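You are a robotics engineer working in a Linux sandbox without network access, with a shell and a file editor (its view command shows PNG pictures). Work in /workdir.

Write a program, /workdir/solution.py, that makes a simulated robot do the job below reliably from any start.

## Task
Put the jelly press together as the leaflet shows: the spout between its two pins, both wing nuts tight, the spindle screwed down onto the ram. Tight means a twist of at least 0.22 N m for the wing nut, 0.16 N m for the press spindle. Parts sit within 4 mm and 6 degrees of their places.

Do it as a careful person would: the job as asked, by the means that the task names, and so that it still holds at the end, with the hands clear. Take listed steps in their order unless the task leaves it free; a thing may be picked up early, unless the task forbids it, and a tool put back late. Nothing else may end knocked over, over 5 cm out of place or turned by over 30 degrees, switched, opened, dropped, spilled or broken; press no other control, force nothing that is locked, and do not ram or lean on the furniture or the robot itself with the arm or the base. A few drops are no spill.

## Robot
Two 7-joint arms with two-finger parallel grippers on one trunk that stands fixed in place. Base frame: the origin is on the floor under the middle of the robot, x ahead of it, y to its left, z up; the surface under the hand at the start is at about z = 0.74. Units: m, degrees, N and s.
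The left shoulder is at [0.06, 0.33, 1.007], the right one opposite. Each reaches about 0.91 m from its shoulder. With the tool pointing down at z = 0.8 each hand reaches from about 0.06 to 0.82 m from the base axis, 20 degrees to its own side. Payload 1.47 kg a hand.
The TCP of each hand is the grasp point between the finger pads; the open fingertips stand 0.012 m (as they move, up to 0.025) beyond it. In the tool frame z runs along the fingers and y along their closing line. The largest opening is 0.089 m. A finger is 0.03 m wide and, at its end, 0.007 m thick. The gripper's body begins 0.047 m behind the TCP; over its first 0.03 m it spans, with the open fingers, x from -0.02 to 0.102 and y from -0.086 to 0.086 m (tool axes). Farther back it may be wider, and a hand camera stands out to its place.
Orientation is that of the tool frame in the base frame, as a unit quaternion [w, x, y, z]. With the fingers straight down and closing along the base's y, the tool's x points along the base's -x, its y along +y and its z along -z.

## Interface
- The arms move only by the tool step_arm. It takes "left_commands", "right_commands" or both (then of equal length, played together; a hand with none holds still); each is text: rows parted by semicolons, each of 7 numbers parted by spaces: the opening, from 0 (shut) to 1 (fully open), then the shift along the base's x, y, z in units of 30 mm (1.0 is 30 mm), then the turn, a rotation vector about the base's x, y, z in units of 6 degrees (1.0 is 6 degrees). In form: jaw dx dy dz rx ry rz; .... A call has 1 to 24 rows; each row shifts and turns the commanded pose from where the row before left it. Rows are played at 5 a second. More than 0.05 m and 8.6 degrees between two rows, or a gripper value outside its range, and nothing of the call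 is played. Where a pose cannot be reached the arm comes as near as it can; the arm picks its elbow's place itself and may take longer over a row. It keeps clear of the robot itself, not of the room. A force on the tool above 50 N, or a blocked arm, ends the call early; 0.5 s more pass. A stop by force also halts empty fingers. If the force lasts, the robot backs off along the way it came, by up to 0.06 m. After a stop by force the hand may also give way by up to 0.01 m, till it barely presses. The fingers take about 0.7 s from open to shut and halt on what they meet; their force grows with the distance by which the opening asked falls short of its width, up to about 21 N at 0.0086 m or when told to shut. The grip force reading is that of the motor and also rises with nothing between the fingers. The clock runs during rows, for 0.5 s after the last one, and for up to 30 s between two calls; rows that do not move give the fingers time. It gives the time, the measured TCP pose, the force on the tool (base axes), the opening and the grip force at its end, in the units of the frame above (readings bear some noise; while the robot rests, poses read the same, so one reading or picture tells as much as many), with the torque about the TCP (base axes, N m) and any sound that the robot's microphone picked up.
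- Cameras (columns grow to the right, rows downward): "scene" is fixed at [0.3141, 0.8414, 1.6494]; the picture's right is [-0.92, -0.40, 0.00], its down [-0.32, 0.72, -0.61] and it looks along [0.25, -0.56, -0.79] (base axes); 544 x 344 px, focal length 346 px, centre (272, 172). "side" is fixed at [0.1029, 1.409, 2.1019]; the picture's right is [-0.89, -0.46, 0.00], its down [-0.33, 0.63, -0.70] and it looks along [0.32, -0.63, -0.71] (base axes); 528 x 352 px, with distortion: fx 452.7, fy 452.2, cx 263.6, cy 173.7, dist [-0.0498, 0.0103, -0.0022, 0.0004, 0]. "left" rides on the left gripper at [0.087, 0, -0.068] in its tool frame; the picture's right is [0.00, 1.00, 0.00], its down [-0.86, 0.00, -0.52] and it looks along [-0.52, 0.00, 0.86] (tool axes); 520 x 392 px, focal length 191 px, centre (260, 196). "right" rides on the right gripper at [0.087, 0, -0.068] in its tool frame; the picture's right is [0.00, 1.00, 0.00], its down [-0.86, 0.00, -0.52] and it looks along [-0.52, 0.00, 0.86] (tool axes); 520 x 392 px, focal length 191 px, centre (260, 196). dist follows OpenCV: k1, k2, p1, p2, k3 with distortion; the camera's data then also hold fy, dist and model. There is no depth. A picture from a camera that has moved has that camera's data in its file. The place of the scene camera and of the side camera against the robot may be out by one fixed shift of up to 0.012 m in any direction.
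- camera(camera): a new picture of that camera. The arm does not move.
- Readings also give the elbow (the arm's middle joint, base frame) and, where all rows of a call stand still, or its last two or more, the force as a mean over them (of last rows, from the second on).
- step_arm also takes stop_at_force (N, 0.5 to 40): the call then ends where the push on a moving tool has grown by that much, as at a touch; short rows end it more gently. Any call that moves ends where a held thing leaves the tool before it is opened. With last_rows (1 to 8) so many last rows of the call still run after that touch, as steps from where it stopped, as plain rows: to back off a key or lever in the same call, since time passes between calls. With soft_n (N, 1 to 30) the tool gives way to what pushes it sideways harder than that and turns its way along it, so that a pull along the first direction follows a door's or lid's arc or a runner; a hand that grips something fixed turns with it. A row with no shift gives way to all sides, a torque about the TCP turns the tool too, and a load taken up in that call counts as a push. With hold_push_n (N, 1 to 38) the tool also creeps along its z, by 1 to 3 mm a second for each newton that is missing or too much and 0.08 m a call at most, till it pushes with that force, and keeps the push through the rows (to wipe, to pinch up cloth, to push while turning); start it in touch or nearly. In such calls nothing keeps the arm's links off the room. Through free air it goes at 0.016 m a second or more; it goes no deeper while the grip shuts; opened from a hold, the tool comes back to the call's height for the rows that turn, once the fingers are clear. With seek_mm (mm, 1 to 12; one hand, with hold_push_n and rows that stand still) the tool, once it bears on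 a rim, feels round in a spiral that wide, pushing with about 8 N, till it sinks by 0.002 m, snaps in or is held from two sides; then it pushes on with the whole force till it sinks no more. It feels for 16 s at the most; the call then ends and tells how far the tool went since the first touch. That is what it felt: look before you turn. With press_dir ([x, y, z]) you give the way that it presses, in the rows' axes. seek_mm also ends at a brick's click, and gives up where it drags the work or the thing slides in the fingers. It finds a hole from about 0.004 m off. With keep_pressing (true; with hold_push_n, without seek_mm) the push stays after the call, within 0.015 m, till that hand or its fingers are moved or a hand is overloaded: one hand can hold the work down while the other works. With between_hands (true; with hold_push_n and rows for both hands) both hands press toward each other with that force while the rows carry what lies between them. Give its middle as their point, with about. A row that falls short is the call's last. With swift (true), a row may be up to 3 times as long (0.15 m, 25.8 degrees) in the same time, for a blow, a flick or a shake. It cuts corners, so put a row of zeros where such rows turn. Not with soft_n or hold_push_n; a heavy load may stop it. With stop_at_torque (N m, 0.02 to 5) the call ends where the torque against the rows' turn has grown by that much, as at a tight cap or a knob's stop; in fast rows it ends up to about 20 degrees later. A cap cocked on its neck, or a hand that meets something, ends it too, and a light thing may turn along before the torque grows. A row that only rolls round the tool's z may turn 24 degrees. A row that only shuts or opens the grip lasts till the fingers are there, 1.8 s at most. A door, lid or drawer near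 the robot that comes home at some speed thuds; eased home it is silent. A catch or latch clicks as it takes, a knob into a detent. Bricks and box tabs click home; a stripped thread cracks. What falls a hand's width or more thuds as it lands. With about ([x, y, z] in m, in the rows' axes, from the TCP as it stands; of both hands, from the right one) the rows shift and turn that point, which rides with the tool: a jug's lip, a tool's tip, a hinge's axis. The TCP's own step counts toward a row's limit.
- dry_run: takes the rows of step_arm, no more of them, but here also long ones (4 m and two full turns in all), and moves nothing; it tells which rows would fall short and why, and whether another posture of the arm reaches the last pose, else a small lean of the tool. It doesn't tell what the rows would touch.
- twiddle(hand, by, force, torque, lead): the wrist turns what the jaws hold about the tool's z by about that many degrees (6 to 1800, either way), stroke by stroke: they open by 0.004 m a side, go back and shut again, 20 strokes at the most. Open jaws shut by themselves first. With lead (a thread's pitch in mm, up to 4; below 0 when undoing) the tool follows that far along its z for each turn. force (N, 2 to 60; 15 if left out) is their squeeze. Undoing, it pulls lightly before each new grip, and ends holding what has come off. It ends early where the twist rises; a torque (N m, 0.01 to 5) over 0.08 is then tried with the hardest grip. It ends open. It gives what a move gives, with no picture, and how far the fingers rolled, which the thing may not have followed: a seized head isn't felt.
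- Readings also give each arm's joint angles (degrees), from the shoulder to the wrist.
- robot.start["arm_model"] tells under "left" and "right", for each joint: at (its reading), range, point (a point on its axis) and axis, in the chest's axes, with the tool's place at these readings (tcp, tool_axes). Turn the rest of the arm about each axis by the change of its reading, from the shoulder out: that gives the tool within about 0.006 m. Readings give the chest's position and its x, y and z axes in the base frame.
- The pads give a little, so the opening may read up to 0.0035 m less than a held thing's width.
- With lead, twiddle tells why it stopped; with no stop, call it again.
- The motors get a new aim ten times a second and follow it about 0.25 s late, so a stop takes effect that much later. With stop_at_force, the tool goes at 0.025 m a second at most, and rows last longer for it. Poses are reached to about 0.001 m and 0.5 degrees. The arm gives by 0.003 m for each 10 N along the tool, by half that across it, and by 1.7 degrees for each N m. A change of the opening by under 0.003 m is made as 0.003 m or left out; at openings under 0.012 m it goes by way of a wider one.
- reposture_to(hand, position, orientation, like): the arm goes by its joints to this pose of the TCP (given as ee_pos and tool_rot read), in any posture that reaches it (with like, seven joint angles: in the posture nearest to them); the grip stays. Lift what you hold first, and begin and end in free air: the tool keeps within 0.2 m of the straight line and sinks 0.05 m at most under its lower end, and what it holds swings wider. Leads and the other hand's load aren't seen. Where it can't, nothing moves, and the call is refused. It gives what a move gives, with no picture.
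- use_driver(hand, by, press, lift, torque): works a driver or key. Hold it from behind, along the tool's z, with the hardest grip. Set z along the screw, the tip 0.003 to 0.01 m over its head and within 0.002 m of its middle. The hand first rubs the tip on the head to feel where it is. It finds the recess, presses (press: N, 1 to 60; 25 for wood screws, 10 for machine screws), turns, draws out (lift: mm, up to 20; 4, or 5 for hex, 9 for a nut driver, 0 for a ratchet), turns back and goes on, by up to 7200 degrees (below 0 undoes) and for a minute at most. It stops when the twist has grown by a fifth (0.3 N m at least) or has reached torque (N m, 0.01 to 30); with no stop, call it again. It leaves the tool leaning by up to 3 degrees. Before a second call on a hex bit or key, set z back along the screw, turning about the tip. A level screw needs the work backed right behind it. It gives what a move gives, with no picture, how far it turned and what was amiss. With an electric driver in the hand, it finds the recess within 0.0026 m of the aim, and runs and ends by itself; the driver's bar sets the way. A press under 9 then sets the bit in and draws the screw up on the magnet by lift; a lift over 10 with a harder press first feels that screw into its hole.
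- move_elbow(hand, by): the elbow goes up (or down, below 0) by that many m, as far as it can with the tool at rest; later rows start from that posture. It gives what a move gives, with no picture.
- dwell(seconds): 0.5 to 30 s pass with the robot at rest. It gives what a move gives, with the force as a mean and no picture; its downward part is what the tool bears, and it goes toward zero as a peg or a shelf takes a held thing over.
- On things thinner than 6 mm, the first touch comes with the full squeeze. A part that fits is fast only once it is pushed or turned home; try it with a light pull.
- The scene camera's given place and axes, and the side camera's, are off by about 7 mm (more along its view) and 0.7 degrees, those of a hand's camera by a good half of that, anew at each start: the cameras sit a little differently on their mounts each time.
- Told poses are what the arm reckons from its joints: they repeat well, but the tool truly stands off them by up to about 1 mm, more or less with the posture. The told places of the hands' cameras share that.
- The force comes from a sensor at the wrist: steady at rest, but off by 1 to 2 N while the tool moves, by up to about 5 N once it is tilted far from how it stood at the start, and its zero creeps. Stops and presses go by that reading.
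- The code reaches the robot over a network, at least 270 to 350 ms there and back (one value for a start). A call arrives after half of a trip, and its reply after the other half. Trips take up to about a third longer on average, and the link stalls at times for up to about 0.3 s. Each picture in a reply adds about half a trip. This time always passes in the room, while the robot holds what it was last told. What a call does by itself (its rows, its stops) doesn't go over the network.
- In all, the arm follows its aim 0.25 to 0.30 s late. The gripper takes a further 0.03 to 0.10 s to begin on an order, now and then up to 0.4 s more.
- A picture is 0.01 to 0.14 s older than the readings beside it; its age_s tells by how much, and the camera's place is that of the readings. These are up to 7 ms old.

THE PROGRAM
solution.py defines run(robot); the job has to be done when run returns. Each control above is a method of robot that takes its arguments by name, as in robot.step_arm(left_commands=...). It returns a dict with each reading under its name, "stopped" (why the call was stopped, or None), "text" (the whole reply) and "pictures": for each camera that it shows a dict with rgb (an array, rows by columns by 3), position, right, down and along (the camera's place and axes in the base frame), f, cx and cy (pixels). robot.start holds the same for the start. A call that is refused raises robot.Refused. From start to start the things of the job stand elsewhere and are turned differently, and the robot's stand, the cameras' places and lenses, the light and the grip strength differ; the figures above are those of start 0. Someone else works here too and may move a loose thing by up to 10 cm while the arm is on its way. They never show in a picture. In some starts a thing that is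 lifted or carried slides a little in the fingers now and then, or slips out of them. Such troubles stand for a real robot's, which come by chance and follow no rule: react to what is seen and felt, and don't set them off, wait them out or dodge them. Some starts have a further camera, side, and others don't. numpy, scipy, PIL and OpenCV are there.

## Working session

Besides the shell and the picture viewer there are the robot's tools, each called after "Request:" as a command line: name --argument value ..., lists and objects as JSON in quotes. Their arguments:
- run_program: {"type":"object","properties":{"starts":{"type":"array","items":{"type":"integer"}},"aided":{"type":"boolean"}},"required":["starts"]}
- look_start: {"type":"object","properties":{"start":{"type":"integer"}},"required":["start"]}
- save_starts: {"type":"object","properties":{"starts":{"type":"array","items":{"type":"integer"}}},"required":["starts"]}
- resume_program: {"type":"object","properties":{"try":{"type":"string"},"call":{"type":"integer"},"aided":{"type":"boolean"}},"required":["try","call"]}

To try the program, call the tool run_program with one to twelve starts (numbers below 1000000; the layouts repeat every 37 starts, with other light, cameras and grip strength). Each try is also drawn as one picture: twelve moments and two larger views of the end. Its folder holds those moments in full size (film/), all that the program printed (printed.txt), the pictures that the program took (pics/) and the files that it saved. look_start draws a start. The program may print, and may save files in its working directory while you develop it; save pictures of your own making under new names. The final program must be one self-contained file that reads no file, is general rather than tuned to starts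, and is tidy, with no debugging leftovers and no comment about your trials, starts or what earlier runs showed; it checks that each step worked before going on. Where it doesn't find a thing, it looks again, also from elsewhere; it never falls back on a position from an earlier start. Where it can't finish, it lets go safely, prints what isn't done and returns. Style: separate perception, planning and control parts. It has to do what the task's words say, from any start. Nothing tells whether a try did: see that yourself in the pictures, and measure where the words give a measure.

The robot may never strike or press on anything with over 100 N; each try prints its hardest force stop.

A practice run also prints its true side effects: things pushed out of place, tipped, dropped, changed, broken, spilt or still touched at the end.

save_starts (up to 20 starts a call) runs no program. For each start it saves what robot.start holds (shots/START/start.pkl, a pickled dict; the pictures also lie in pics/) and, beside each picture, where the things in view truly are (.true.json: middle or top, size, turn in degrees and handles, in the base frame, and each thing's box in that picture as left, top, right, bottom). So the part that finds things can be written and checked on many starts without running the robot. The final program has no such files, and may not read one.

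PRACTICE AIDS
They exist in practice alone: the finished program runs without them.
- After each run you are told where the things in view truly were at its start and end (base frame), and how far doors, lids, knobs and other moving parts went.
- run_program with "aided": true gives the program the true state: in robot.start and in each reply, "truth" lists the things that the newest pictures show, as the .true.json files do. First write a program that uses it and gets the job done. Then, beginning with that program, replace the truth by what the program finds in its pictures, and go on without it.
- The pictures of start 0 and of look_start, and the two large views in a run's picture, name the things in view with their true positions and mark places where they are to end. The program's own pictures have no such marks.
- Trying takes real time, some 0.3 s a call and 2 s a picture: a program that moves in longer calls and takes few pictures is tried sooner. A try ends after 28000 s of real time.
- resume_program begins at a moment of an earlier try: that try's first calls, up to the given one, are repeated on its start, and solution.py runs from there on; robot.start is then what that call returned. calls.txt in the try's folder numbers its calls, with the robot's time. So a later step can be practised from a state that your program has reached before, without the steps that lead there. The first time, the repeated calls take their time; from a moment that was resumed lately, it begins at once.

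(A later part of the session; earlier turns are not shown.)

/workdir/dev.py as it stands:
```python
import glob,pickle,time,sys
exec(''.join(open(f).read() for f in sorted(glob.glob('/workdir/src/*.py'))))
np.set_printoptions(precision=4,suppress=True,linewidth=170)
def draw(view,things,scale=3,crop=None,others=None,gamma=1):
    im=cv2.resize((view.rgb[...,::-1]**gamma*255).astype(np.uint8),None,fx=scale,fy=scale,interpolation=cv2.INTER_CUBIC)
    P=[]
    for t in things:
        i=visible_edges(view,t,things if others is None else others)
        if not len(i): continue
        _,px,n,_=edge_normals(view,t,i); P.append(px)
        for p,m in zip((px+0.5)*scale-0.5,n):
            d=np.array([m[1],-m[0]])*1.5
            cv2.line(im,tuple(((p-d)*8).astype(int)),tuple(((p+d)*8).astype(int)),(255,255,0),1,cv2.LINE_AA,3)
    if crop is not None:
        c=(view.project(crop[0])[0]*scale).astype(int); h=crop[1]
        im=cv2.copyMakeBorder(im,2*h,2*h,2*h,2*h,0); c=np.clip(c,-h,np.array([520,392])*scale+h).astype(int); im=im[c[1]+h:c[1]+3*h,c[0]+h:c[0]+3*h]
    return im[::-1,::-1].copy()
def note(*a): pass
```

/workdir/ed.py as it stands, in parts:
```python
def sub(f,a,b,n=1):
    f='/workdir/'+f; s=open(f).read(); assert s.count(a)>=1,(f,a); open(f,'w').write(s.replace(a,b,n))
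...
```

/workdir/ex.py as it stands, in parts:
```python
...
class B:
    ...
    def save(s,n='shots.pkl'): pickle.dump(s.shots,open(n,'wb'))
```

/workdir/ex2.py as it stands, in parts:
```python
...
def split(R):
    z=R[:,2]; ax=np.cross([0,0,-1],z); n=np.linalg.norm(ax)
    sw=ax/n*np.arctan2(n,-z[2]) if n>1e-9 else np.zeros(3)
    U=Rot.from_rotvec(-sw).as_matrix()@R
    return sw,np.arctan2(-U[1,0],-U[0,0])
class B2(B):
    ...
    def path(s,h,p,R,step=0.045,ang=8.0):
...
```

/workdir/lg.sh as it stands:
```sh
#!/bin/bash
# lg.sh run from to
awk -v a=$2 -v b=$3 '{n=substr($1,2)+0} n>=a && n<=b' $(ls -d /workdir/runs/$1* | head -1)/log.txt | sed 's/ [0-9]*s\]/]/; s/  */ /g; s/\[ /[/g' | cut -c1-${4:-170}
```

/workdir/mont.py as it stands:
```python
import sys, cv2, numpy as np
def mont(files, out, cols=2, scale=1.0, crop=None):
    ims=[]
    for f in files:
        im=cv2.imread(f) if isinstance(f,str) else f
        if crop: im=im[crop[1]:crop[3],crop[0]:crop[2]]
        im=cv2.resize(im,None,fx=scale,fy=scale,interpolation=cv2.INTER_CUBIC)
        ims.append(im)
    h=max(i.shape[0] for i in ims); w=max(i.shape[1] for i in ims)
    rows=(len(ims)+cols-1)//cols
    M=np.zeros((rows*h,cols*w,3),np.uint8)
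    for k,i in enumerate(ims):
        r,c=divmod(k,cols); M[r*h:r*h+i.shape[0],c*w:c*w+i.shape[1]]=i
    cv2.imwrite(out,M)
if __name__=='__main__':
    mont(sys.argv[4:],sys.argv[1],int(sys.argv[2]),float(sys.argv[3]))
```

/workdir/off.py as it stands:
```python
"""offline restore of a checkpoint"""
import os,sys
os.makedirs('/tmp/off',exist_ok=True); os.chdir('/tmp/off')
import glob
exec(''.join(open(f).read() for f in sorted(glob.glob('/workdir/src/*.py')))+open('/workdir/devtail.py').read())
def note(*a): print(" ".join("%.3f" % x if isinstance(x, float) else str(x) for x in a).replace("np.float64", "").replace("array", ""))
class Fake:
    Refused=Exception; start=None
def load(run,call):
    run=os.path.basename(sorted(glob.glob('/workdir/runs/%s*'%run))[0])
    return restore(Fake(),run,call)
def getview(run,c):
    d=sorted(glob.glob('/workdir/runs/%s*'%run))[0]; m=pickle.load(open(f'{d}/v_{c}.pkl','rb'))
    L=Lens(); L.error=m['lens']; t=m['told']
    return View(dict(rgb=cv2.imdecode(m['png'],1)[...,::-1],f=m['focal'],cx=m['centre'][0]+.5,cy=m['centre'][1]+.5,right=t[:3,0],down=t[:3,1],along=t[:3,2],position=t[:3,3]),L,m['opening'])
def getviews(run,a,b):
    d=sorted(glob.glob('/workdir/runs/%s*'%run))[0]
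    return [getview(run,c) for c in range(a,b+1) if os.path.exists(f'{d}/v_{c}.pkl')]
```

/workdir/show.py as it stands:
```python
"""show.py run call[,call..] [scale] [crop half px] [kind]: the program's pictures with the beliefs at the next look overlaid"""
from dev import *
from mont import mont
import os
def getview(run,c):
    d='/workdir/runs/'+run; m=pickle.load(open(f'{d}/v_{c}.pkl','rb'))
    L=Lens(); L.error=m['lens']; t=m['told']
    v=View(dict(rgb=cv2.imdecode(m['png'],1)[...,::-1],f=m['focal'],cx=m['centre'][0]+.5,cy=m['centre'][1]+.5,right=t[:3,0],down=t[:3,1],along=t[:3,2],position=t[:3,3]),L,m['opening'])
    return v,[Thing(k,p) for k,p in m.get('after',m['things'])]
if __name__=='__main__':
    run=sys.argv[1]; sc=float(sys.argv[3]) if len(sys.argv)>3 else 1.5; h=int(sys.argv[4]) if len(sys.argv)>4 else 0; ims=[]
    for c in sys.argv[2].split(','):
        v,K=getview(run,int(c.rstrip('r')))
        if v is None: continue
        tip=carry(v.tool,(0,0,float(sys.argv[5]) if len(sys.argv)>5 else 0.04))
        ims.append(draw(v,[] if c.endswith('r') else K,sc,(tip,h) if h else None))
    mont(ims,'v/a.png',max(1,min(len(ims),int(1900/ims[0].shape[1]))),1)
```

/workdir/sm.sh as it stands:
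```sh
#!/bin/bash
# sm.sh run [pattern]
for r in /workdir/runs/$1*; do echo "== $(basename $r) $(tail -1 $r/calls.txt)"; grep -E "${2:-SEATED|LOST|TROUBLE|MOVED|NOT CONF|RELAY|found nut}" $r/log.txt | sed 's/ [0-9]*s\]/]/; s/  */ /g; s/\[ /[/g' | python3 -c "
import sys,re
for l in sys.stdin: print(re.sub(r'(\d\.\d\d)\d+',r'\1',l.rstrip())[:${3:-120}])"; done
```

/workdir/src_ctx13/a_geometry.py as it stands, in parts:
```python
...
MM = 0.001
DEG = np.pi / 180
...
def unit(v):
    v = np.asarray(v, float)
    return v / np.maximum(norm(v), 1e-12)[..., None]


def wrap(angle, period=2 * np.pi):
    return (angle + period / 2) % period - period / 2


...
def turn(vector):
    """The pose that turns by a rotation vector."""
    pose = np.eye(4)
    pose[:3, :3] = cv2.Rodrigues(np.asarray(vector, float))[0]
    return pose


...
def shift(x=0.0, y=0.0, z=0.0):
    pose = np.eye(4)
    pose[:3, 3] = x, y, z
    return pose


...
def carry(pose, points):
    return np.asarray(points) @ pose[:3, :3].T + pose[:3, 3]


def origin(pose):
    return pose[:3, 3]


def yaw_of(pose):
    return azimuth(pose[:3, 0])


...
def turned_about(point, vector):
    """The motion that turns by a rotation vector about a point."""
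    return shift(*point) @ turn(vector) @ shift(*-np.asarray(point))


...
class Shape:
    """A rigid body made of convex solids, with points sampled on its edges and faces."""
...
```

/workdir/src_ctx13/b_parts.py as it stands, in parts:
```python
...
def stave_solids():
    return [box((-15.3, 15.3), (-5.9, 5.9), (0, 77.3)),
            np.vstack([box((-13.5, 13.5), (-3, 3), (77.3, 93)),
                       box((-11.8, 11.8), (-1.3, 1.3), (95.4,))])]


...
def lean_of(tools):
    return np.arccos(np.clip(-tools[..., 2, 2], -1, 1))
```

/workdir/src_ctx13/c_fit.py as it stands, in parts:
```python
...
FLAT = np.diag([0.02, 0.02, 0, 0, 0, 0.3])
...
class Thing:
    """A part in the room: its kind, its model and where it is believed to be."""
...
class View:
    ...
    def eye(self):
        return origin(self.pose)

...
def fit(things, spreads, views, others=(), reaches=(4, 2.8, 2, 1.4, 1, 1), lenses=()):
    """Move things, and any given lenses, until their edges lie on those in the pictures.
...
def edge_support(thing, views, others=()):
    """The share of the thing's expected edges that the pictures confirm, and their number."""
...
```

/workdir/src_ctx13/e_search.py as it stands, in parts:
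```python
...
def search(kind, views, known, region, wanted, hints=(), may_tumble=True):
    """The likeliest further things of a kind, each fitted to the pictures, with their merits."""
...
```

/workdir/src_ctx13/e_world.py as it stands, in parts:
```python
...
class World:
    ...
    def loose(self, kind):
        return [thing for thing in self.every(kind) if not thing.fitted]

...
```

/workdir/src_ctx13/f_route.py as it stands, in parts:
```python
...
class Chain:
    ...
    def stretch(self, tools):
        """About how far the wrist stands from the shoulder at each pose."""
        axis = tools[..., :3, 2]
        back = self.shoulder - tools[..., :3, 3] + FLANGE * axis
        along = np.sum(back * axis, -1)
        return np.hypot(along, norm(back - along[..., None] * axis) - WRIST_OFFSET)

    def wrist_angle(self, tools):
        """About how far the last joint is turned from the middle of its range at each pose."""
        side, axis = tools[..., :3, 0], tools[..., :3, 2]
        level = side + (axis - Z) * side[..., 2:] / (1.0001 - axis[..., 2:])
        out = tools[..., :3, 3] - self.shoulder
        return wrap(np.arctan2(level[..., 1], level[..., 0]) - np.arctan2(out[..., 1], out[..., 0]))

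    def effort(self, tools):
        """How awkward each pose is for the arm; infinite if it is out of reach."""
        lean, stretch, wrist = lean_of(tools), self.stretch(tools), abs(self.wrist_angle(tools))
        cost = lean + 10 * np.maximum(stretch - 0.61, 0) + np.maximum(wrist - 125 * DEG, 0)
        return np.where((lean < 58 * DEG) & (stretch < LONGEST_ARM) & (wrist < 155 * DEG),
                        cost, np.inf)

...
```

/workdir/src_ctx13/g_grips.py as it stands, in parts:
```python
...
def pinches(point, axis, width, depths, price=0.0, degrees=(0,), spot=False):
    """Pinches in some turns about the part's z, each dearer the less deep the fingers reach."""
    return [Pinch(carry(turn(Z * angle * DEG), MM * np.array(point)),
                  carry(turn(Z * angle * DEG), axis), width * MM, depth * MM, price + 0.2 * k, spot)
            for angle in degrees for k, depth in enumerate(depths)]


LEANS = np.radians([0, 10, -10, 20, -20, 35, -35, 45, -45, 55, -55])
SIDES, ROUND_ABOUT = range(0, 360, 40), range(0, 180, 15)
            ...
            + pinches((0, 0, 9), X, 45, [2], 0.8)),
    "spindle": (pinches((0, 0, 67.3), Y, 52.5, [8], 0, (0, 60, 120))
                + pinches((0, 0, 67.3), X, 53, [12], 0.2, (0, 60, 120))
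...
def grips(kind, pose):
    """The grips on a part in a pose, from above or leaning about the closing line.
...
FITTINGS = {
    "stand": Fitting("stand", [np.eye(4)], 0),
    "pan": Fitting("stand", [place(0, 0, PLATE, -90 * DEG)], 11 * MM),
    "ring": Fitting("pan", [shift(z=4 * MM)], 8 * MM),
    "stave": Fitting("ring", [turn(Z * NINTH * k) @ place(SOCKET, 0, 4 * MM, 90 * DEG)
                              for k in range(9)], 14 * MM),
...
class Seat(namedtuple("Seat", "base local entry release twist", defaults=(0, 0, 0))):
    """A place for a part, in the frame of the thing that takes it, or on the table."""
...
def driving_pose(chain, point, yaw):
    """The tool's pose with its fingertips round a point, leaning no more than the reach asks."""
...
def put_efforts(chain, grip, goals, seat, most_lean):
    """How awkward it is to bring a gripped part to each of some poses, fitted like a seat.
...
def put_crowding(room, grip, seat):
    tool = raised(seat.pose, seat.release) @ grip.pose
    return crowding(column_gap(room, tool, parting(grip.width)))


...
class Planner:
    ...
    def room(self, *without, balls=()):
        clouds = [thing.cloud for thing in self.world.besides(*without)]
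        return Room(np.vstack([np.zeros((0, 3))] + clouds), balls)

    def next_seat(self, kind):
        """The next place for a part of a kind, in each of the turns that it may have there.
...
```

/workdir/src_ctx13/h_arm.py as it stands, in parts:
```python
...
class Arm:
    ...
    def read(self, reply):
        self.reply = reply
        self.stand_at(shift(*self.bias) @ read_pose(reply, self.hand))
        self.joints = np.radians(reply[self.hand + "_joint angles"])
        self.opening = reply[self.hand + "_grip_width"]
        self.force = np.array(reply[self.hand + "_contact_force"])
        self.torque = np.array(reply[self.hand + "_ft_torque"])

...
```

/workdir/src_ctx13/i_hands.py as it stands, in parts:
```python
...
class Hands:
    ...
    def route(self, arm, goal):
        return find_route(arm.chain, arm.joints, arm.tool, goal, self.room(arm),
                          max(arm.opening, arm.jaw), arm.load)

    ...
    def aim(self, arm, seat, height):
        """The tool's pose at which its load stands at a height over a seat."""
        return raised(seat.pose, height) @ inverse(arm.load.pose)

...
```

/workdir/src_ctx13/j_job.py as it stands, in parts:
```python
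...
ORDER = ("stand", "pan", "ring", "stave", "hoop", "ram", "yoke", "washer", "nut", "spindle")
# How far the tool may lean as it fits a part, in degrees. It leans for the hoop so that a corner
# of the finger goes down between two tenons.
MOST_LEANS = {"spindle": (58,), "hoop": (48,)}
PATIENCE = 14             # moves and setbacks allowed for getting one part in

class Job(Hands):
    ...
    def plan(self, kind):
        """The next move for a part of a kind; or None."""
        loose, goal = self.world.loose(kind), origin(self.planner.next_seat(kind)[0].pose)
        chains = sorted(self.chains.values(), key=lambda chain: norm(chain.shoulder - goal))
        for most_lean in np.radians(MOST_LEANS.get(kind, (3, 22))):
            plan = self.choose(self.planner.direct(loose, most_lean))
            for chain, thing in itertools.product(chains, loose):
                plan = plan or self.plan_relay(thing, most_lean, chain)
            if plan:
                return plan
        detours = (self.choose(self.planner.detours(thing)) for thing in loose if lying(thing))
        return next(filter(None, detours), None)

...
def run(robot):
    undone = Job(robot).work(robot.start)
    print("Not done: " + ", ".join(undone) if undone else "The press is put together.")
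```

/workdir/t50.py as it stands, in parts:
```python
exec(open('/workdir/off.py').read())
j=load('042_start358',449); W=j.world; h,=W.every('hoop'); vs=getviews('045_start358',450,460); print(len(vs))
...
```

```bash
cd /workdir && cat > t56.py <<'E'
exec(open('/workdir/off.py').read())
j=load('054_start370',672); W=j.world; j.relax=lambda arm: None
ch=j.chains['left']; P=j.planner; nut=W.loose('nut')[0]
fin=P.next_seat('nut'); goals=np.array([s.pose for s in fin]); room=P.room(nut)
for g in grips('nut',np.eye(4)):
    t0=shift(z=fin[0].entry+5*MM)@goals@g.pose; t1=goals@turn(-Z*45*DEG)@g.pose
    st=np.maximum(ch.stretch(t0),ch.stretch(t1)); i=st.argmin()
    if 15<lean_of(g.pose)/DEG<40: print(round(g.width*1e3),round(lean_of(g.pose)/DEG),g.price.__round__(2),st[i].round(4),(ch.wrist_angle(t0[i])/DEG).round(),put_efforts(ch,g,goals,fin[0],1).min().round(2),put_crowding(room,g,fin[i]))
tl=driving_pose(ch,origin(fin[0].pose)+0.001*Z,0); print(lean_of(tl)/DEG)
j=load('054_start396',858); W=j.world; arm=j.arms['right']
m=pickle.load(open('/workdir/runs/054_start396/v_814.pkl','rb')); arm.source=[p for k,p in m['after'] if k=='spindle'][0]
for k in range(-6,7):
    seat=Seat(None,turned_about(carry(arm.source,arm.held.shape.middle),Z*k*20*DEG)@arm.source,25*MM); goal=j.aim(arm,seat,0.033)
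    print(k,arm.chain.effort(goal),lean_of(goal)/DEG,arm.chain.stretch(goal),bool(j.route(arm,goal)))
print(np.degrees(arm.joints), lean_of(arm.tool)/DEG)
E
OMP_NUM_THREADS=1 python t56.py
```

```text
3 20 0.0 0.6437 16.0 inf 0.0
3 20 0.0 0.6437 -164.0 inf 0.0
3 20 0.0 0.6437 -164.0 inf 0.0
3 20 0.0 0.6437 16.0 inf 0.0
3 35 0.0 0.5914 16.0 0.61 0.0
3 35 0.0 0.5914 -164.0 inf 0.0
3 35 0.0 0.5914 -164.0 inf 0.0
3 35 0.0 0.5914 16.0 0.61 0.0
45 20 0.56 0.6487 16.0 inf 0.0
45 20 0.56 0.6487 -164.0 inf 0.0
45 20 0.56 0.6487 -164.0 inf 0.0
45 20 0.56 0.6487 16.0 inf 0.0
45 35 1.35 0.5938 16.0 0.61 0.0
45 35 1.35 0.5938 -164.0 inf 0.0
45 35 1.35 0.5938 -164.0 inf 0.0
45 35 1.35 0.5938 16.0 0.61 0.0
45 20 0.76 0.6497 16.0 inf 0.0
45 20 0.76 0.6497 -164.0 inf 0.0
45 20 0.76 0.6497 -164.0 inf 0.0
45 20 0.76 0.6497 16.0 inf 0.0
45 35 1.55 0.5944 16.0 0.61 0.0
45 35 1.55 0.5944 -164.0 inf 0.0
45 35 1.55 0.5944 -164.0 inf 0.0
45 35 1.55 0.5944 16.0 0.61 0.0
45 20 0.8 0.6422 16.0 inf 0.0
45 20 0.8 0.6422 -164.0 inf 0.0
45 20 0.8 0.6422 -164.0 inf 0.0
45 20 0.8 0.6422 16.0 inf 0.0
45 35 0.8 0.5904 16.0 0.61 0.0
45 35 0.8 0.5904 -164.0 inf 0.0
45 35 0.8 0.5904 -164.0 inf 0.0
45 35 0.8 0.5904 16.0 0.61 0.0
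17.000000000000007
-6 0.8713928377563601 33.024544257647385 0.45458105702693885 False
-5 inf 33.024544257647385 0.48077078555897684 True
-4 inf 33.024544257647385 0.5289806017794343 True
-3 1.0732553121502768 33.024544257647385 0.5907344127387859 True
-2 inf 33.024544257647385 0.6562489443055501 False
-1 inf 33.024544257647385 0.7171298006906807 False
0 inf 33.024544257647385 0.7669219178245144 False
1 inf 33.024544257647385 0.800985680120089 False
2 inf 33.024544257647385 0.8164516766626962 False
3 inf 33.024544257647385 0.8122889180222364 False
4 inf 33.024544257647385 0.789240555753455 False
5 inf 33.024544257647385 0.749579016166226 False
6 inf 33.024544257647385 0.6969099975040339 False
[ 81.2  57.  -52.1  72.   19.5  13.8  27.9] 58.86151485644004
```

```bash
cd /workdir && for r in runs/03[6-9]_* runs/04[0-2]_* runs/054_*; do [ -f $r/log.txt ] && python3 - $r <<'E'
import sys,re
L=open(sys.argv[1]+'/log.txt').read().split('\n'); out=[]; takes=0
for i,l in enumerate(L):
    takes+='TAKE' in l
    if 'LOST' in l and 'slipped' in l: out.append(l.split()[4].upper())
    m=re.search(r'inhand (\w+) \S+ \S+ \[([^\]]*)\].*MOVED',l)
    if m and m.group(1) in('stave','ram','ring','yoke','hoop'):
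        v=list(map(float,m.group(2).split()))
        if v[2]>2.5: out.append('%s%.0f'%(m.group(1),v[2]))
print(sys.argv[1][5:].replace('start',''),takes,' '.join(out),end=' | ')
E
done; echo; grep -l "TAKE.*hoop" runs/03[6-9]_*/log.txt runs/04[0-2]_*/log.txt | wc -l
```

```text
036_222 15 stave4 stave4 | 036_223 24  | 036_229 24 ring9 stave4 stave3 stave8 STAVE STAVE stave4 WASHER | 036_238 25  | 036_241 17  | 036_255 13 stave4 | 037_241 9  | 038_259 36 stave4 stave3 | 038_261 25  | 038_265 14  | 038_270 30 ring6 stave3 STAVE ram14 ram5 NUT NUT NUT | 038_276 25 SPINDLE | 038_282 27 ring4 stave4 stave4 STAVE | 038_291 22  | 038_295 28  | 039_296 27 stave3 | 039_307 37 stave3 stave5 stave6 NUT NUT | 039_310 23  | 039_312 31  | 039_315 20 stave4 stave3 stave12 stave3 | 039_319 29  | 039_322 31 ram3 | 039_323 20 stave6 stave13 stave11 stave6 stave9 stave12 stave11 stave13 stave10 stave9 stave10 stave3 | 039_328 28 stave4 | 039_330 25  | 040_336 24  | 040_337 26  | 040_338 15 PAN PAN PAN PAN PAN PAN | 040_341 27 stave3 | 040_342 16 stave4 | 040_343 26  | 040_344 25  | 040_351 30  | 040_354 24  | 040_357 23  | 041_336 29  | 041_338 25  | 041_342 24  | 041_345 24  | 041_348 27  | 041_355 29 stave3 stave4 stave6 NUT | 041_357 28  | 041_361 23 stave11 ram3 SPINDLE | 041_364 24 stave4 stave4 RAM ram7 yoke6 | 041_368 24 stave4 stave4 | 042_335 25 stave3 yoke3 | 042_339 28 PAN stave6 | 042_342 29 stave4 | 042_346 22 stave3 | 042_353 22 stave3 | 042_358 15 ring6 stave7 STAVE | 042_361 31 STAVE stave12 hoop16 NUT NUT SPINDLE SPINDLE | 042_362 21 ring6 stave4 stave4 stave10 hoop9 | 042_363 6  | 042_365 29 stave6 STAVE stave3 STAVE stave3 RAM | 054_370 37 stave4 stave6 stave3 | 054_378 28  | 054_380 25 stave4 stave4 | 054_381 26  | 054_393 28 stave4 | 054_395 21 stave6 | 054_396 24  |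 054_400 25 hoop7 | 054_402 29 stave3 stave7 HOOP HOOP | 054_404 31 stave3 STAVE hoop11 hoop7 ram4 ram3 ram13 | 
50
```

```bash
cd /workdir && ./lg.sh 042_start358 425 450 190 | grep -E "inhand|confirm|off|LEFT|SEATED|TAKE" | cut -c1-130; diff src_ctx12/i_hands.py src/i_hands.py; diff src_ctx12/g_grips.py src/g_grips.py; diff src_ctx12/j_job.py src/j_job.py | grep "^<"; diff src_ctx12/c_fit.py src/c_fit.py; ls runs | sed -n '/^04[3-9]/p;/^05[0-3]/p' | tr '\n' ' '
```

```text
[425] confirm stave 0.390 [-0.091 -0.012 0.002] 0.420 [-0.382 -0.335 -0.244] [0.271 0.02 -0.327]
[425] SEATED stave True [0.008 -0.082 0.002] [0.011 0.003 0.008]
[425] TAKE left hoop [0.608 -0.071 0.748] tilt 0 lean 0 width 0.004 opening 0.026
[427] confirm hoop 0.400 [-0.308 1.081 0. ] 0.410 [-0.466 1.501 0. ] [0. 0. 0.614]
[430] confirm hoop 0.380 [-0.746 0.654 0. ] 0.410 [-0.948 0.857 0. ] [0. 0. -0.382]
[435] inhand hoop 0.670 0.700 [-0.5 -0.1 0.4] [0.4 -0.1 0.3] 
[437] inhand hoop 0.700 0.740 [0.2 -0.6 -0.3] [0.9 0.1 -0. ] 
[437] confirm ring 0.500 [0.678 0.641 0. ] 0.520 [1.059 0.975 0.24 ] [0. 0. -0.004]
[437] off [0.403 -0.203 96.457] [0.485 -0.598 0.091]
[440] inhand hoop 0.690 0.700 [-0. -0. -0.] [-0.1 -0.1 -0.1] 
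[440] confirm ring 0.550 [-0.044 0.227 -0. ] 0.550 [-0.08 0.281 -0.184] [0. 0. -0.009]
[440] off [-0.196 -0.459 38.184] [-0.013 -0.095 0.208]
[443] inhand hoop 0.690 0.700 [0. -0. 0.1] [0.1 -0. -0. ] 
[443] confirm ring 0.540 [0.025 0.148 -0. ] 0.530 [-0.005 0.189 -0.1 ] [0. 0. 0.073]
[443] off [0.326 0.38 21.309] [0.177 -0.191 -0.329]
[445] LEFT 0.140
[449] confirm hoop 0.080 [-0.03 0.004 -0.001] 0.090 [-0.133 -0.284 -1.732] [-0.78 0.336 -0.456]
[449] SEATED hoop False [-0. 0. 0.] [0. 0. 0.]
235,236d234
<         if seat.base and arm.held.kind == "hoop":
<             self.tip_down(arm, seat)
238,245d235
< 
<     def tip_down(self, arm, seat):
<         """Tip the hoop till its far side rests, with its near side well over the shoulders."""
<         middle = origin(arm.held.pose)
<         across = (middle - carry(arm.tool, 0.02 * Z)) * (1, 1, 0)
<         angle = (middle[2] - seat.pose[2, 3]) / (2 * norm(across))
<         tip = turned_about(middle - across, np.cross(Z, unit(across)) * angle)
<         arm.move(shift(*unit(across) * MM) @ tip @ self.aim(arm, seat, middle[2] - seat.pose[2, 3]))
31c31,32
<     "hoop": pinches((62.2, 0, 12), X, 4.4, [10, 3.5], 0, SIDES),
---
>     "hoop": (pinches((62.2, 0, 12), X, 4.4, [10, 3.5], 0, SIDES)
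>              + pinches((64.9, 0, 12), X, 7, [3], 0.3, range(20, 360, 40))),
106c107
<     "hoop": Fitting("ring", [shift(z=81.5 * MM)], 18 * MM, 11.5 * MM),
---
>     "hoop": Fitting("ring", [shift(z=81.5 * MM)], 18 * MM, 3 * MM),
196c197,198
<     if gripper(grip.width + 3 * MM).gap(carry(inverse(grip.pose), thing.shape.cloud), MM) < 0:
---
>     if (gripper(grip.width + 3 * MM).gap(carry(inverse(grip.pose), thing.shape.cloud), MM) < 0
>             or room.gap(gripper(grip.width), tool, MM) < -1.5 * MM):
<         for most_lean in np.radians([58] if kind == "spindle" else [3, 22]):
<             if thing in self.world.things:
<                 if not thing.fitted:
<                     thing.pose = raised(thing.pose, -max(hovering(thing, self.world.things), 0))
<                 self.seek(thing.kind, thing)
323a324
>     upright = unit(Z - axes[1] * axes[1, 2])
327c328
<                      hinge(thing, pads, axes[1] * skew), hinge(thing, pads, axes[2] * skew)]).T
---
>                      hinge(thing, pads, axes[1] * skew), hinge(thing, pads, upright * skew)]).T
043_start358 044_start358 045_start358 046_start358 047_start358 048_start358 049_start358 050_start358 051_start358 052_start358 053_start358 
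```

```bash
cd /workdir && cat ed.py && python - <<'E'
from ed import *
sub('src/g_grips.py','''    "hoop": (pinches((62.2, 0, 12), X, 4.4, [10, 3.5], 0, SIDES)
             + pinches((64.9, 0, 12), X, 7, [3], 0.3, range(20, 360, 40))),''','''    "hoop": pinches((62.2, 0, 12), X, 4.4, [10, 3.5], 0, SIDES),''')
sub('src/g_grips.py','18 * MM, 3 * MM),\n    "ram"','18 * MM, 11.5 * MM),\n    "ram"')
sub('src/g_grips.py','[0, 10, -10, 20, -20, 35, -35,','[0, 10, -10, 20, -20, 27, -27, 35, -35,')
sub('src/g_grips.py','Y, 52.5, [8]','Y, 49.5, [8]')
sub('src/j_job.py','''# How far the tool may lean as it fits a part, in degrees. It leans for the hoop so that a corner
# of the finger goes down between two tenons.
MOST_LEANS = {"spindle": (58,), "hoop": (48,)}
''','')
sub('src/j_job.py','np.radians(MOST_LEANS.get(kind, (3, 22)))','np.radians([58] if kind == "spindle" else [3, 22, 37])')
E
sed -n '/def put(self/,/def feel_in/p' src_ctx12/i_hands.py; for r in 046 047 048 049 050 051 052; do echo $r $(grep -E "SEATED|LEFT" runs/${r}_start358/log.txt | cut -c1-70 | tr '\n' ' ') $(cat runs/${r}_start358/printed.txt | head -3); done; ls exp*.py hx.sh; cat hx.sh; cat hbase.py | head -40
```

```text
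def sub(f,a,b,n=1):
    f='/workdir/'+f; s=open(f).read(); assert s.count(a)>=1,(f,a); open(f,'w').write(s.replace(a,b,n))
def between(f,a,b,new):
    f='/workdir/'+f; s=open(f).read(); i=s.index(a); j=s.index(b,i+1) if b else len(s); open(f,'w').write(s[:i]+new+s[j:])
    def put(self, arm, seat):
        """Bring the load onto a seat and let it go."""
        self.hover(arm, seat)
        if not (self.start_thread if seat.twist else self.feel_in)(arm, seat):
            clear = raised(arm.tool, seat.entry + 0.02)
            arm.move(arm.chain.pulled_in(clear), 0.005, stop_at_force=15)
            self.look(arm)
            raise Setback(f"the {arm.held.kind} does not go in", seat.base)
        if seat.base and arm.held.kind == "hoop":
            self.tip_down(arm, seat)
        self.let_go(arm)

    def tip_down(self, arm, seat):
        """Tip the hoop till its far side rests, with its near side well over the shoulders."""
        middle = origin(arm.held.pose)
        across = (middle - carry(arm.tool, 0.02 * Z)) * (1, 1, 0)
        angle = (middle[2] - seat.pose[2, 3]) / (2 * norm(across))
        tip = turned_about(middle - across, np.cross(Z, unit(across)) * angle)
        arm.move(shift(*unit(across) * MM) @ tip @ self.aim(arm, seat, middle[2] - seat.pose[2, 3]))

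    def feel_in(self, arm, seat):
046 start hoop [([587.0, 187.0, 847.0], 16)] staves 28/4 28/2 28/4 28/5 28/4 28/3 28/4 28/5 28/4 w 0.0164 [2. 0.7 1.1] held 0 hoop [([587.0, 188.0, 844.0], 15)] staves 28/4 28/4 28/5 28/5 28/3 28/1 28/4 28/5 28/5
047 [0.638, 0.2103, 0.9015] [0.3, 0.3, -1.4]
048 [0.6369, 0.2131, 0.9015] [0.3, 0.3, -1.4]
049 [0.6367, 0.2116, 0.9065] [0.3, 0.1, -0.9]
050 445 [([0.585, 0.189, 0.877], 0)] -178:55.7/0 -139:55.4/0 -99:55.2/0 -58:55.8/0 -18:56.1/0 21:56.2/0 61:56.5/0 101:56.5/0 141:56.3/0 {'name': 'oak stave', 'centre': [0.528, 0.189, 0.827], 'size': [0.031, 0.012, 0.095], 'yaw': 92.0, 'tilt': 0, 'foot_top_z': [0.78, 0.875]} up [([0.585, 0.189, 0.891], 0)] -178:55.7/0 -139:55.4/0 -99:55.2/0 -58:55.8/0 -18:56.1/0 21:56.2/0 61:56.5/0 101:56.5/0 141:56.3/0
051 [0.6386, 0.2138, 0.9015] [0.4, 0.3, -1.4]
052 [0.6416, 0.215, 0.9051] [0.4, 0.3, -1.7]
exp_hoop.py
exp_r3.py
hx.sh
#!/bin/bash
# hx.sh along lateral tip down yaw
cat > /workdir/solution.py <<P
import numpy as np
def run(robot):
    a,b,t,d,y=$1,$2,$3,$4,${5:-0}
    ac=np.array([-0.927,-0.374,0]); lat=np.cross([0,0,1],ac)
    rv=lat*t+[0,0,y]; sh=ac*a+lat*b+np.cross(np.radians(lat*t),[0,0,31.])-[0,0,d]+np.cross(np.radians([0,0,y]),-62.2*ac)
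    def row(j,s,r): return "%f %f %f %f %f %f %f"%(j,*(s/30),*(r/6))
    z=np.zeros(3)
    r=robot.step_arm(left_commands=";".join([row(0,sh/2,rv/2)]*2+[row(0,z,z)]*4)); print(r["left_ee_pos"],r["left_contact_force"])
    robot.step_arm(left_commands=";".join([row(0.157,z,z)]*3))
    robot.step_arm(left_commands=";".join([row(0.157,np.array([0,0,10.]),z)]*3))
P
import numpy as np
Z=np.array([0,0,1.]); C=np.array([584.,191,0]); z3=np.zeros(3)
class A:
    def __init__(s,robot): s.r=robot; s.p=np.array([637.6,211.6,921.6]); s.j=14
    def mv(s,d,rv=z3,pace=10,**o):
        d=np.array(d,float); rv=np.array(rv,float); n=int(min(22,max(1,np.ceil(np.linalg.norm(d)/pace),np.ceil(np.linalg.norm(rv)/8.5))))
        row=lambda a,b:"%f %f %f %f %f %f %f"%(s.j/89,*(a/30),*(b/6))
        r=s.r.step_arm(left_commands=";".join([row(d/n,rv/n)]*n+[row(z3,z3)]*2),**o); s.p=np.array(r["left_ee_pos"])*1e3; s.F=r["left_contact_force"]; s.w=r["left_grip_width"]*1e3; s.st=r["stopped"]
    def to(s,p,**o): s.mv(np.array(p)-s.p,**o)
    def jaw(s,j): s.j=j; s.mv(z3)
    def say(s): print(s.p.round(1),s.F,round(s.w,1),(s.st or "")[:20])
    def pic(s): s.r.camera(camera="left")
def out(deg): return np.array([np.cos(np.radians(deg)),np.sin(np.radians(deg)),0])grep: runs/047_start358/log.txt: No such file or directory
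grep: runs/048_start358/log.txt: No such file or directory
grep: runs/049_start358/log.txt: No such file or directory
grep: runs/050_start358/log.txt: No such file or directory
grep: runs/051_start358/log.txt: No such file or directory
grep: runs/052_start358/log.txt: No such file or directory
```

```bash
cd /workdir && ls runs/047_start358 runs/052_start358; for r in 047 048 049 051 052; do grep -h "a,b,t,d,y=" runs/${r}_start358/*.py 2>/dev/null; done; ./lg.sh 042_start358 444 448 150;  tail -5 runs/047_start358/calls.txt; ./sm.sh "04[0-2]" "SEATED hoop" 100 | grep -v == | cut -c1-75
```

```text
runs/047_start358:
calls.txt
film
film.png
printed.txt
solution.py

runs/052_start358:
calls.txt
film
film.png
printed.txt
solution.py
    a,b,t,d,y=1,1.5,5.6,0,0
    a,b,t,d,y=1,-1.5,5.6,0,0
    a,b,t,d,y=1,0,7.9,-5,0
    a,b,t,d,y=-0.7,-1.2,5.6,0,0
    a,b,t,d,y=-0.7,-1.2,0,-4,0
[444] . l 3x[-0.4 0.1 0.4 -0.1 0.2 0.3] {'stop_at_force': 4} p [640.8 213.8 912.7] F [0.2, 0.1, -1.5] T [0.02, -0.04, 0.02] w4.7 g21 
[445] . l 10x[0. 0. -11.1 0. 0. 0. ] {'stop_at_force': 4} p [641. 213.7 901.7] F [0.6, 0.4, -1.3] T [-0.02, 0.01, 0.02] w4.7 g20 
[445] LEFT 0.140
[446] . l 4x[-3.3 -1.7 0.2 2.1 -5.2 -0.3] p [637.1 211.8 901.8] F [0.4, 0.2, -1.2] T [0.01, -0.02, 0.01] w4.7 g21 
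[447] . l 3x[0. 0. 0. 0. 0. 0.] p [637.2 211.8 901.9] F [0.5, 0.1, -0.4] T [0.01, 0.04, 0.02] w14.0 g0 
[448] . l 5x[0. 0. 20.1 0. 0. 0. ] p [637.6 211.6 921.6] F [0.3, 0.0, -0.9] T [0.01, 0.01, 0.02] w14.0 g0 
444 1050.4 s step_arm
445 1053.3 s step_arm
446 1055.3 s step_arm
447 1057.0 s step_arm
448 1058.5 s step_arm
[402] SEATED hoop True [-0.53 -0.36 -1.45] [0.00 0.01 0.09 ]
[486] SEATED hoop True [0.37 -0.86 -0.52] [0.02 0.01 0.30]
[472] SEATED hoop True [-0.82 0.01 -0.24] [0.12 0.27 -0.43]
[444] SEATED hoop False [-0. -0. 0.] [0. 0. 0.]
[417] SEATED hoop True [0.61 0.10 -0.25] [0.13 -0.02 -0.18]
[425] SEATED hoop True [-0.28 -0.39 -1.33] [0.09 -0.13 0.16]
[455] SEATED hoop True [-0.09 -0.07 -0.01] [-0.00 0.00 0.00]
[398] SEATED hoop True [0.96 -0.41 -0.87 ] [0.18 -0.10 0.11]
[378] SEATED hoop True [-0.10 -0.03 -0.00] [0.01 -0.02 -0.01]
[423] SEATED hoop True [-0.22 -0.26 -0.68] [0.06 0.01 -0.27]
[383] SEATED hoop True [0.22 -0.87 0.02] [0.04 -0.06 0.31]
[486] SEATED hoop True [0.36 -0.55 -0.50] [0.18 0.19 -0.01]
[424] SEATED hoop True [0.01 -0.35 -0.79] [0.34 -0.14 -0.04]
[465] SEATED hoop True [0.87 0.42 -0.54] [-0.04 0.29 0.45]
[537] SEATED hoop True [0.93 -0.04 -0.36] [-0.23 -0.14 0.06]
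[422] SEATED hoop True [-0.15 -0.90 -0.43] [0.27 0.37 0.32 ]
[449] SEATED hoop True [0.61 -1.19 -0.78] [0.04 0.10 -0.28]
[414] SEATED hoop True [0.04 0.15 -0.01] [-0.00 0.02 -0.00]
[400] SEATED hoop True [-0.33 -0.23 -0.59] [0.01 -0.21 -0.29]
[379] SEATED hoop True [0.37 -0.74 -0.31] [0.42 -0.28 -0.03]
[501] SEATED hoop True [0.55 0.51 -0.20] [-0.10 0.21 -0.87]
[473] SEATED hoop True [1.24 -0.91 -0.61] [0.20 -0.18 0.01]
[415] SEATED hoop True [0.44 0.36 -0.29] [-0.08 0.03 -0.20]
[439] SEATED hoop True [-0.99 0.76 -0.34] [-0.07 0.02 0.23]
[449] SEATED hoop False [-0. 0. 0.] [0. 0. 0.]
[475] SEATED hoop True [-0.34 -0.22 -1.11] [0.01 -0.12 -0.01]
[404] SEATED hoop True [1.12 1.41 -0.54] [-0.06 -0.00 0.62]
[557] SEATED hoop True [-0.05 -0.01 -0.01] [0.01 -0. 0.00]
```

```bash
cd /workdir && cat > t57.py <<'E'
exec(open('/workdir/off.py').read())
import re
BASKET=Shape([carry(spot,s) for spot in FITTINGS['stave'].spots for s in stave_solids()],2.5*MM)
for d in sorted(glob.glob('/workdir/runs/04[0-2]_*')):
    L=open(d+'/log.txt').read().split('\n'); run=os.path.basename(d)
    k=[i for i,l in enumerate(L) if 'SEATED hoop' in l]
    if not k: continue
    cs=[int(l[1:].split()[0]) for l in L[:k[0]] if 'inhand hoop' in l][-2:]
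    out=[]
    for c in cs:
        v=getview(run,c); m=pickle.load(open(f'{d}/v_{c}.pkl','rb')); T=[Thing(a,p) for a,p in m['after']]
        ring=[t for t in T if t.kind=='ring'][0]; hoop=[t for t in T if t.kind=='hoop'][0]
        b=Thing('stave',ring.pose,BASKET); o=[t for t in T if t.kind!='stave']
        s0=edge_support(b,[v],o)
        fit([b],[FLAT],[v],o,(3,2,1.4,1,1,1)); 
        ac=unit((origin(hoop.pose)-origin(v.tool))*(1,1,0)); R=np.array([ac,np.cross(Z,ac)])
        out+=['%.2f>%.2f'%(s0[0],edge_support(b,[v],o)[0]),(R@(origin(b.pose)-origin(ring.pose))/MM).round(1),round(wrap(yaw_of(b.pose)-yaw_of(ring.pose))/DEG,1)]
    c=int(L[k[0]][1:].split()[0]); m=pickle.load(open(f'{d}/v_{c}.pkl','rb')); h=[p for a,p in m['after'] if a=='hoop'][0]
    note(run[:3]+run[9:],*out,'| seated','True' in L[k[0]],(R@(origin(h)-origin(ring.pose))/MM).round(1))
E
OMP_NUM_THREADS=1 python t57.py
```

```text
040336 0.69>0.70 [-0.2  0.2] -0.200 0.68>0.71 [-0.  -0.1] -0.300 | seated True [ 0.5 -0.5]
040337 0.75>0.76 [-0.2 -0.3] -0.100 0.76>0.77 [-0.2 -0.3] -0.100 | seated True [ 0.9 -0.1]
040341 0.72>0.73 [-0.3 -0.4] 0.100 0.70>0.72 [-0.3 -0.3] 0.100 | seated True [-0.4 -0.7]
040342 0.63>0.64 [-0.3  0.1] -0.000 0.63>0.64 [-0.1  0.1] -0.100 | seated False [0. 0.]
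040343 0.78>0.79 [0.1 0.1] 0.100 0.80>0.81 [0.  0.2] 0.100 | seated True [-0.2  0.6]
040344 0.56>0.61 [-0.3  0.3] -0.500 0.50>0.55 [-0.1  0.2] -0.500 | seated True [0.3 0.4]
040351 0.76>0.79 [-0.3 -0.3] -0.200 0.75>0.78 [-0.3 -0.3] -0.100 | seated True [ 0.  -0.1]
040354 0.62>0.64 [-0.1 -0.1] -0.100 0.64>0.66 [-0.2 -0. ] 0.000 | seated True [0.2 1. ]
040357 0.70>0.71 [ 0.  -0.2] 0.000 0.68>0.68 [-0.1 -0.1] 0.000 | seated True [ 0.  -0.1]
041336 0.73>0.73 [-0.1  0.3] 0.100 0.72>0.73 [-0.2  0.2] 0.000 | seated True [ 0.3 -0.2]
041338 0.70>0.72 [0.1 0.4] 0.100 0.67>0.69 [0.1 0.3] 0.100 | seated True [0.4 0.8]
041342 0.61>0.63 [-0.2 -0.2] -0.200 0.58>0.60 [-0.2 -0.2] -0.200 | seated True [0.7 0. ]
041345 0.61>0.64 [-0.4  0.1] -0.100 0.63>0.63 [-0.2  0.1] 0.000 | seated True [ 0.3 -0.2]
041348 0.71>0.73 [-0.2 -0.4] -0.000 0.69>0.73 [-0.2 -0.4] 0.000 | seated True [0.7 0.7]
041355 0.73>0.78 [-0.4 -0.1] 0.000 0.76>0.78 [-0.4 -0.1] -0.100 | seated True [0.9 0.3]
041357 0.69>0.71 [-0.  -0.3] -0.000 0.69>0.70 [-0.1 -0.3] -0.100 | seated True [ 0.7 -0.6]
041361 0.65>0.66 [-0.2 -0.3] 0.100 0.63>0.65 [-0.3 -0.4] 0.000 | seated True [ 1.  -0.9]
041364 0.71>0.73 [-0.3 -0.2] -0.000 0.69>0.72 [-0.3 -0.2] -0.100 | seated True [-0.   0.2]
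041368 0.64>0.70 [0.  0.4] -0.100 0.60>0.68 [0.1 0.4] 0.000 | seated True [ 0.4 -0. ]
042335 0.68>0.77 [-0.4 -0.2] 0.000 0.71>0.76 [-0.3 -0.2] -0.000 | seated True [ 0.8 -0. ]
042339 0.75>0.76 [-0.1 -0.3] 0.000 0.75>0.76 [-0.2 -0.3] 0.000 | seated True [0.4 0.7]
042342 0.62>0.63 [-0.2 -0.1] 0.000 0.61>0.62 [-0.2 -0.1] 0.100 | seated True [1.4 0.6]
042346 0.70>0.71 [-0.2 -0.1] -0.000 0.69>0.69 [-0.2 -0.2] -0.100 | seated True [-0.1  0.6]
042353 0.58>0.58 [0.1 0. ] -0.100 0.58>0.59 [-0.1  0.1] -0.100 | seated True [ 1.  -0.8]
042358 0.62>0.67 [-0.3 -0.2] 0.100 0.59>0.65 [-0.2 -0.3] 0.000 | seated False [0. 0.]
042361 0.64>0.67 [-0.   0.4] 0.000 0.61>0.64 [-0.1  0.5] -0.000 | seated True [0.3 0.2]
042362 0.57>0.59 [-0.2 -0.2] 0.100 0.54>0.58 [-0.3  0.1] 0.200 | seated True [1.5 0.9]
042365 0.52>0.55 [-0.6 -0.2] -0.100 0.51>0.55 [-0.6 -0.2] -0.100 | seated True [ 0. -0.]
```

```bash
cd /workdir && ./lg.sh 054_start400 331 342 150 | grep -v relaxed | sed "s/{'stop_at_force': \([0-9]*\)}/s\1/; s/, / /g" | cut -c1-140; python show.py 054_start404 484,489,497 1.1 && cp v/a.png v/b.png && python show.py 054_start400 336,341,349 1.1 && python -c "
from PIL import Image
a,b=Image.open('v/b.png'),Image.open('v/a.png'); c=Image.new('RGB',(a.width,a.height*2)); c.paste(a,(0,0)); c.paste(b,(0,a.height)); c.save('v/a.png'); print(c.size)"
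```

```text
[331] confirm stave 0.330 [-0.007 -0.104 0.002] 0.350 [-0.494 -0.36 -0.036] [-0.013 0.27 -0.095]
[331] SEATED stave True [0.01 0.092 0.002] [-0.014 0.003 -0.009]
[331] CHECKPOINT ['stave']
[331] CHECKPOINT ['hoop']
[331] TAKE left hoop [0.728 0.073 0.748] tilt 0 lean 45 width 0.007 opening 0.029
[332] . l 11x[58.1 -241.7 20. -15.2 -44.4 -36.2] p [685.2 26.7 930. ] F [-0.3 0.8 0.6] T [-0.08 0.02 -0.01] w28.7 g0 
[333] confirm hoop 0.550 [-0.303 0.257 0. ] 0.550 [-0.386 0.34 0. ] [0. 0. 0.11]
[334] . l 3x[-0.5 -0.1 0. -0.1 0.2 -0. ] p [685.2 26.5 930.5] F [-0.5 0.6 0.5] T [-0.07 -0.02 0.01] w28.7 g0 
[335] . l 8x[-0.5 0.1 -134.8 -0.2 0.1 -0.1] s10 p [684.4 26.5 795.2] F [-0.5 0.7 0.6] T [-0.05 -0.02 0.0] w28.7 g0 
[336] confirm hoop 0.460 [-0.389 0.409 0. ] 0.470 [-0.602 0.516 0. ] [0. 0. 0.267]
[337] . l 3x[0.2 0.3 -3.4 0.1 -0.3 0.2] p [685.4 26.9 792.4] F [-0.6 0.6 0.6] T [-0.04 -0.03 0.02] w28.7 g0 
[338] . l 6x[-0.7 -0.1 -15.4 -0.1 -0.2 0.1] s4 p [684.1 26.9 777.3] F [-0.4 0.7 0.6] T [-0.07 -0.01 0.0] w28.7 g0 
[339] . l 3x[0. 0. 0. 0. 0. 0.] p [684.2 27. 777.6] F [-0.1 1.1 1.1] T [-0.1 -0.02 0.02] w6.4 g28 
[340] . l 9x[0. 0. 30. 0. 0. 0.] s8 p [683.8 27. 807.5] F [-0.3 0.6 -0.5] T [-0.1 0.02 -0.01] w6.1 g27 
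[341] inhand hoop 0.050 0.460 [-21.4 2.9 7.2] [2.5 -0.8 -10.3] MOVED
[342] . l 18x[-41.3 233. 147.4 8.6 -2. 50.7] p [642.9 260.1 954.3] F [-0.2 0.4 -0.6] T [-0.14 -0.01 0.01] w6.1 g27 
(1716, 862)
```

View /workdir/v/a.png

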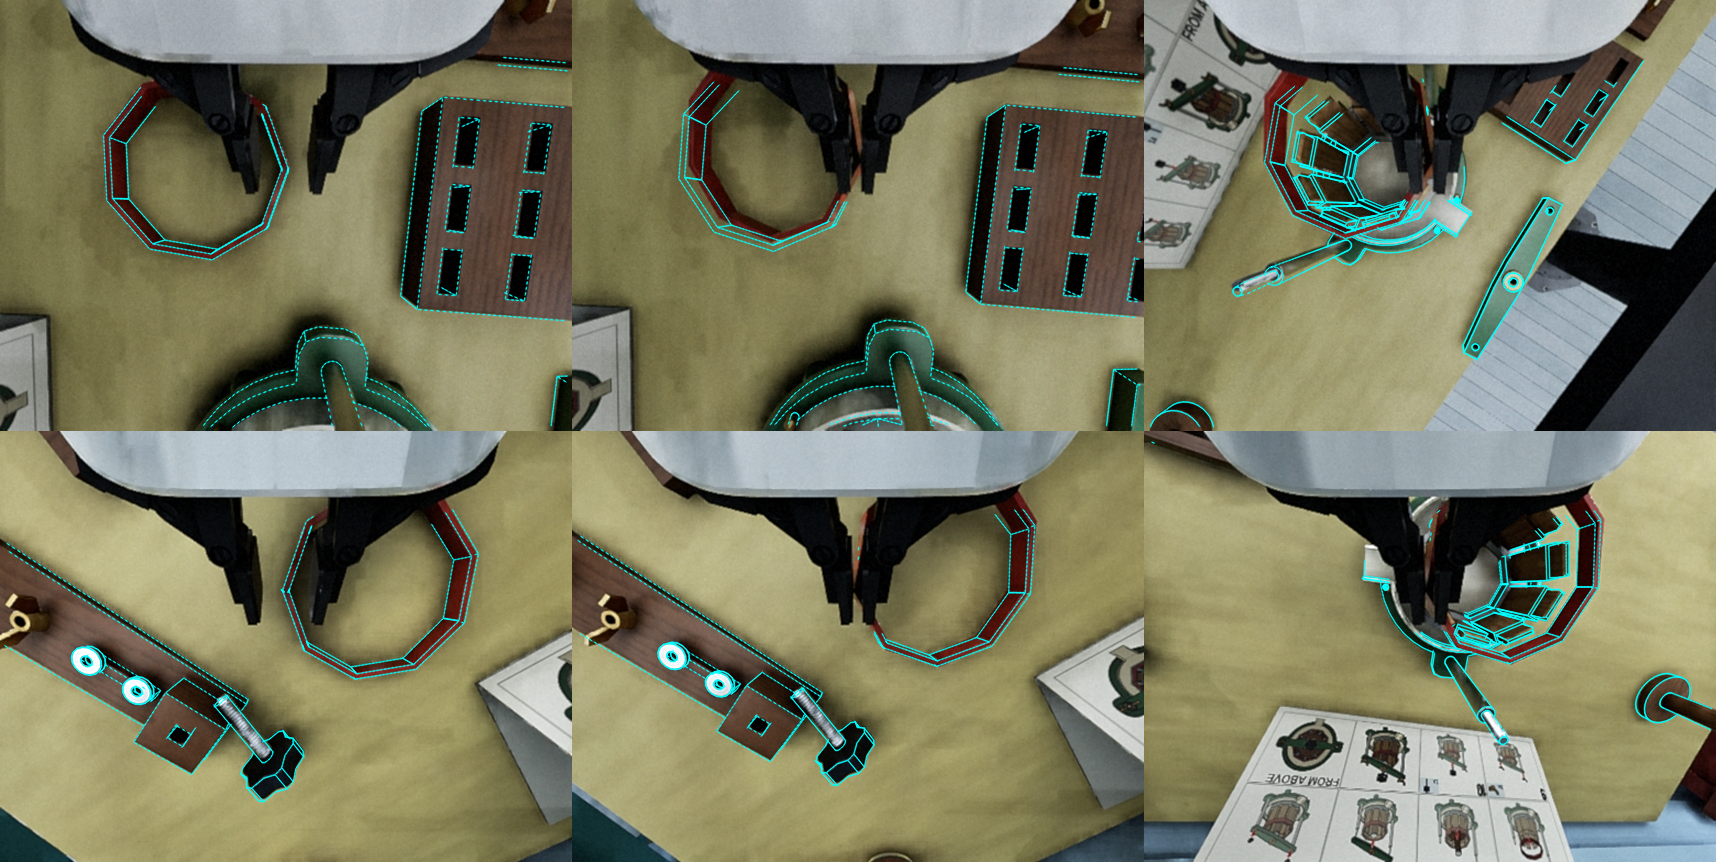

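```bash
cd /workdir && sed -n 1,30p runs/050_start358/solution.py; for r in 047 048 049 051 052; do ls runs/${r}_start358/film | tail -2 | tr '\n' ' '; done; python -c "
from PIL import Image; import glob
ims=[]
for r in ('047','048','049','051','052'):
    f=sorted(glob.glob('runs/%s_start358/film/*'%r))[-1]; im=Image.open(f); print(f,im.size); ims.append(im)
"
```

```text
import numpy as np
def run(robot):
    ac=np.array([-0.927,-0.374,0]); lat=np.cross([0,0,1],ac); z=np.zeros(3)
    def row(j,s,r): return "%f %f %f %f %f %f %f"%(j,*(s/30),*(r/6))
    def state(tag):
        tr=robot.camera(camera="left")["truth"]; tr=tr["things"] if isinstance(tr,dict) else tr
        h=[x for x in tr if "hoop" in x["name"]]; c=np.array([0.5837,0.1905])
        az=lambda x: np.degrees(np.arctan2(*(np.array(x["centre"][:2])-c)[::-1]))
        st=sorted([x for x in tr if "stave" in x["name"]],key=az)
        print(tag,[(x["centre"],x["tilt"]) for x in h]," ".join("%.0f:%.1f/%s"%(az(x),np.linalg.norm(np.array(x["centre"][:2])-c)*1e3,x["tilt"]) for x in st))
        return st
    print(state("445")[0])
    def go(s,r=z): robot.step_arm(left_commands=";".join([row(0,s/2,r/2)]*2+[row(0,z,z)]*4))
    go(np.array([0,0,15.])); state("up")
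    go(np.array([0,0,-15.])); state("down")
    rv=lat*5.6; go(ac+np.cross(np.radians(rv),[0,0,31.]),rv); state("tipped")
    go(lat*2); state("lat+2")
    go(-lat*4); state("lat-2")
    go(lat*2); state("back")
10_1059s.png 11_1059s.png 10_1059s.png 11_1059s.png 10_1059s.png 11_1059s.png 10_1059s.png 11_1059s.png 10_1059s.png 11_1059s.png runs/047_start358/film/11_1059s.png (640, 400)
runs/048_start358/film/11_1059s.png (640, 400)
runs/049_start358/film/11_1059s.png (640, 400)
runs/051_start358/film/11_1059s.png (640, 400)
runs/052_start358/film/11_1059s.png (640, 400)
```

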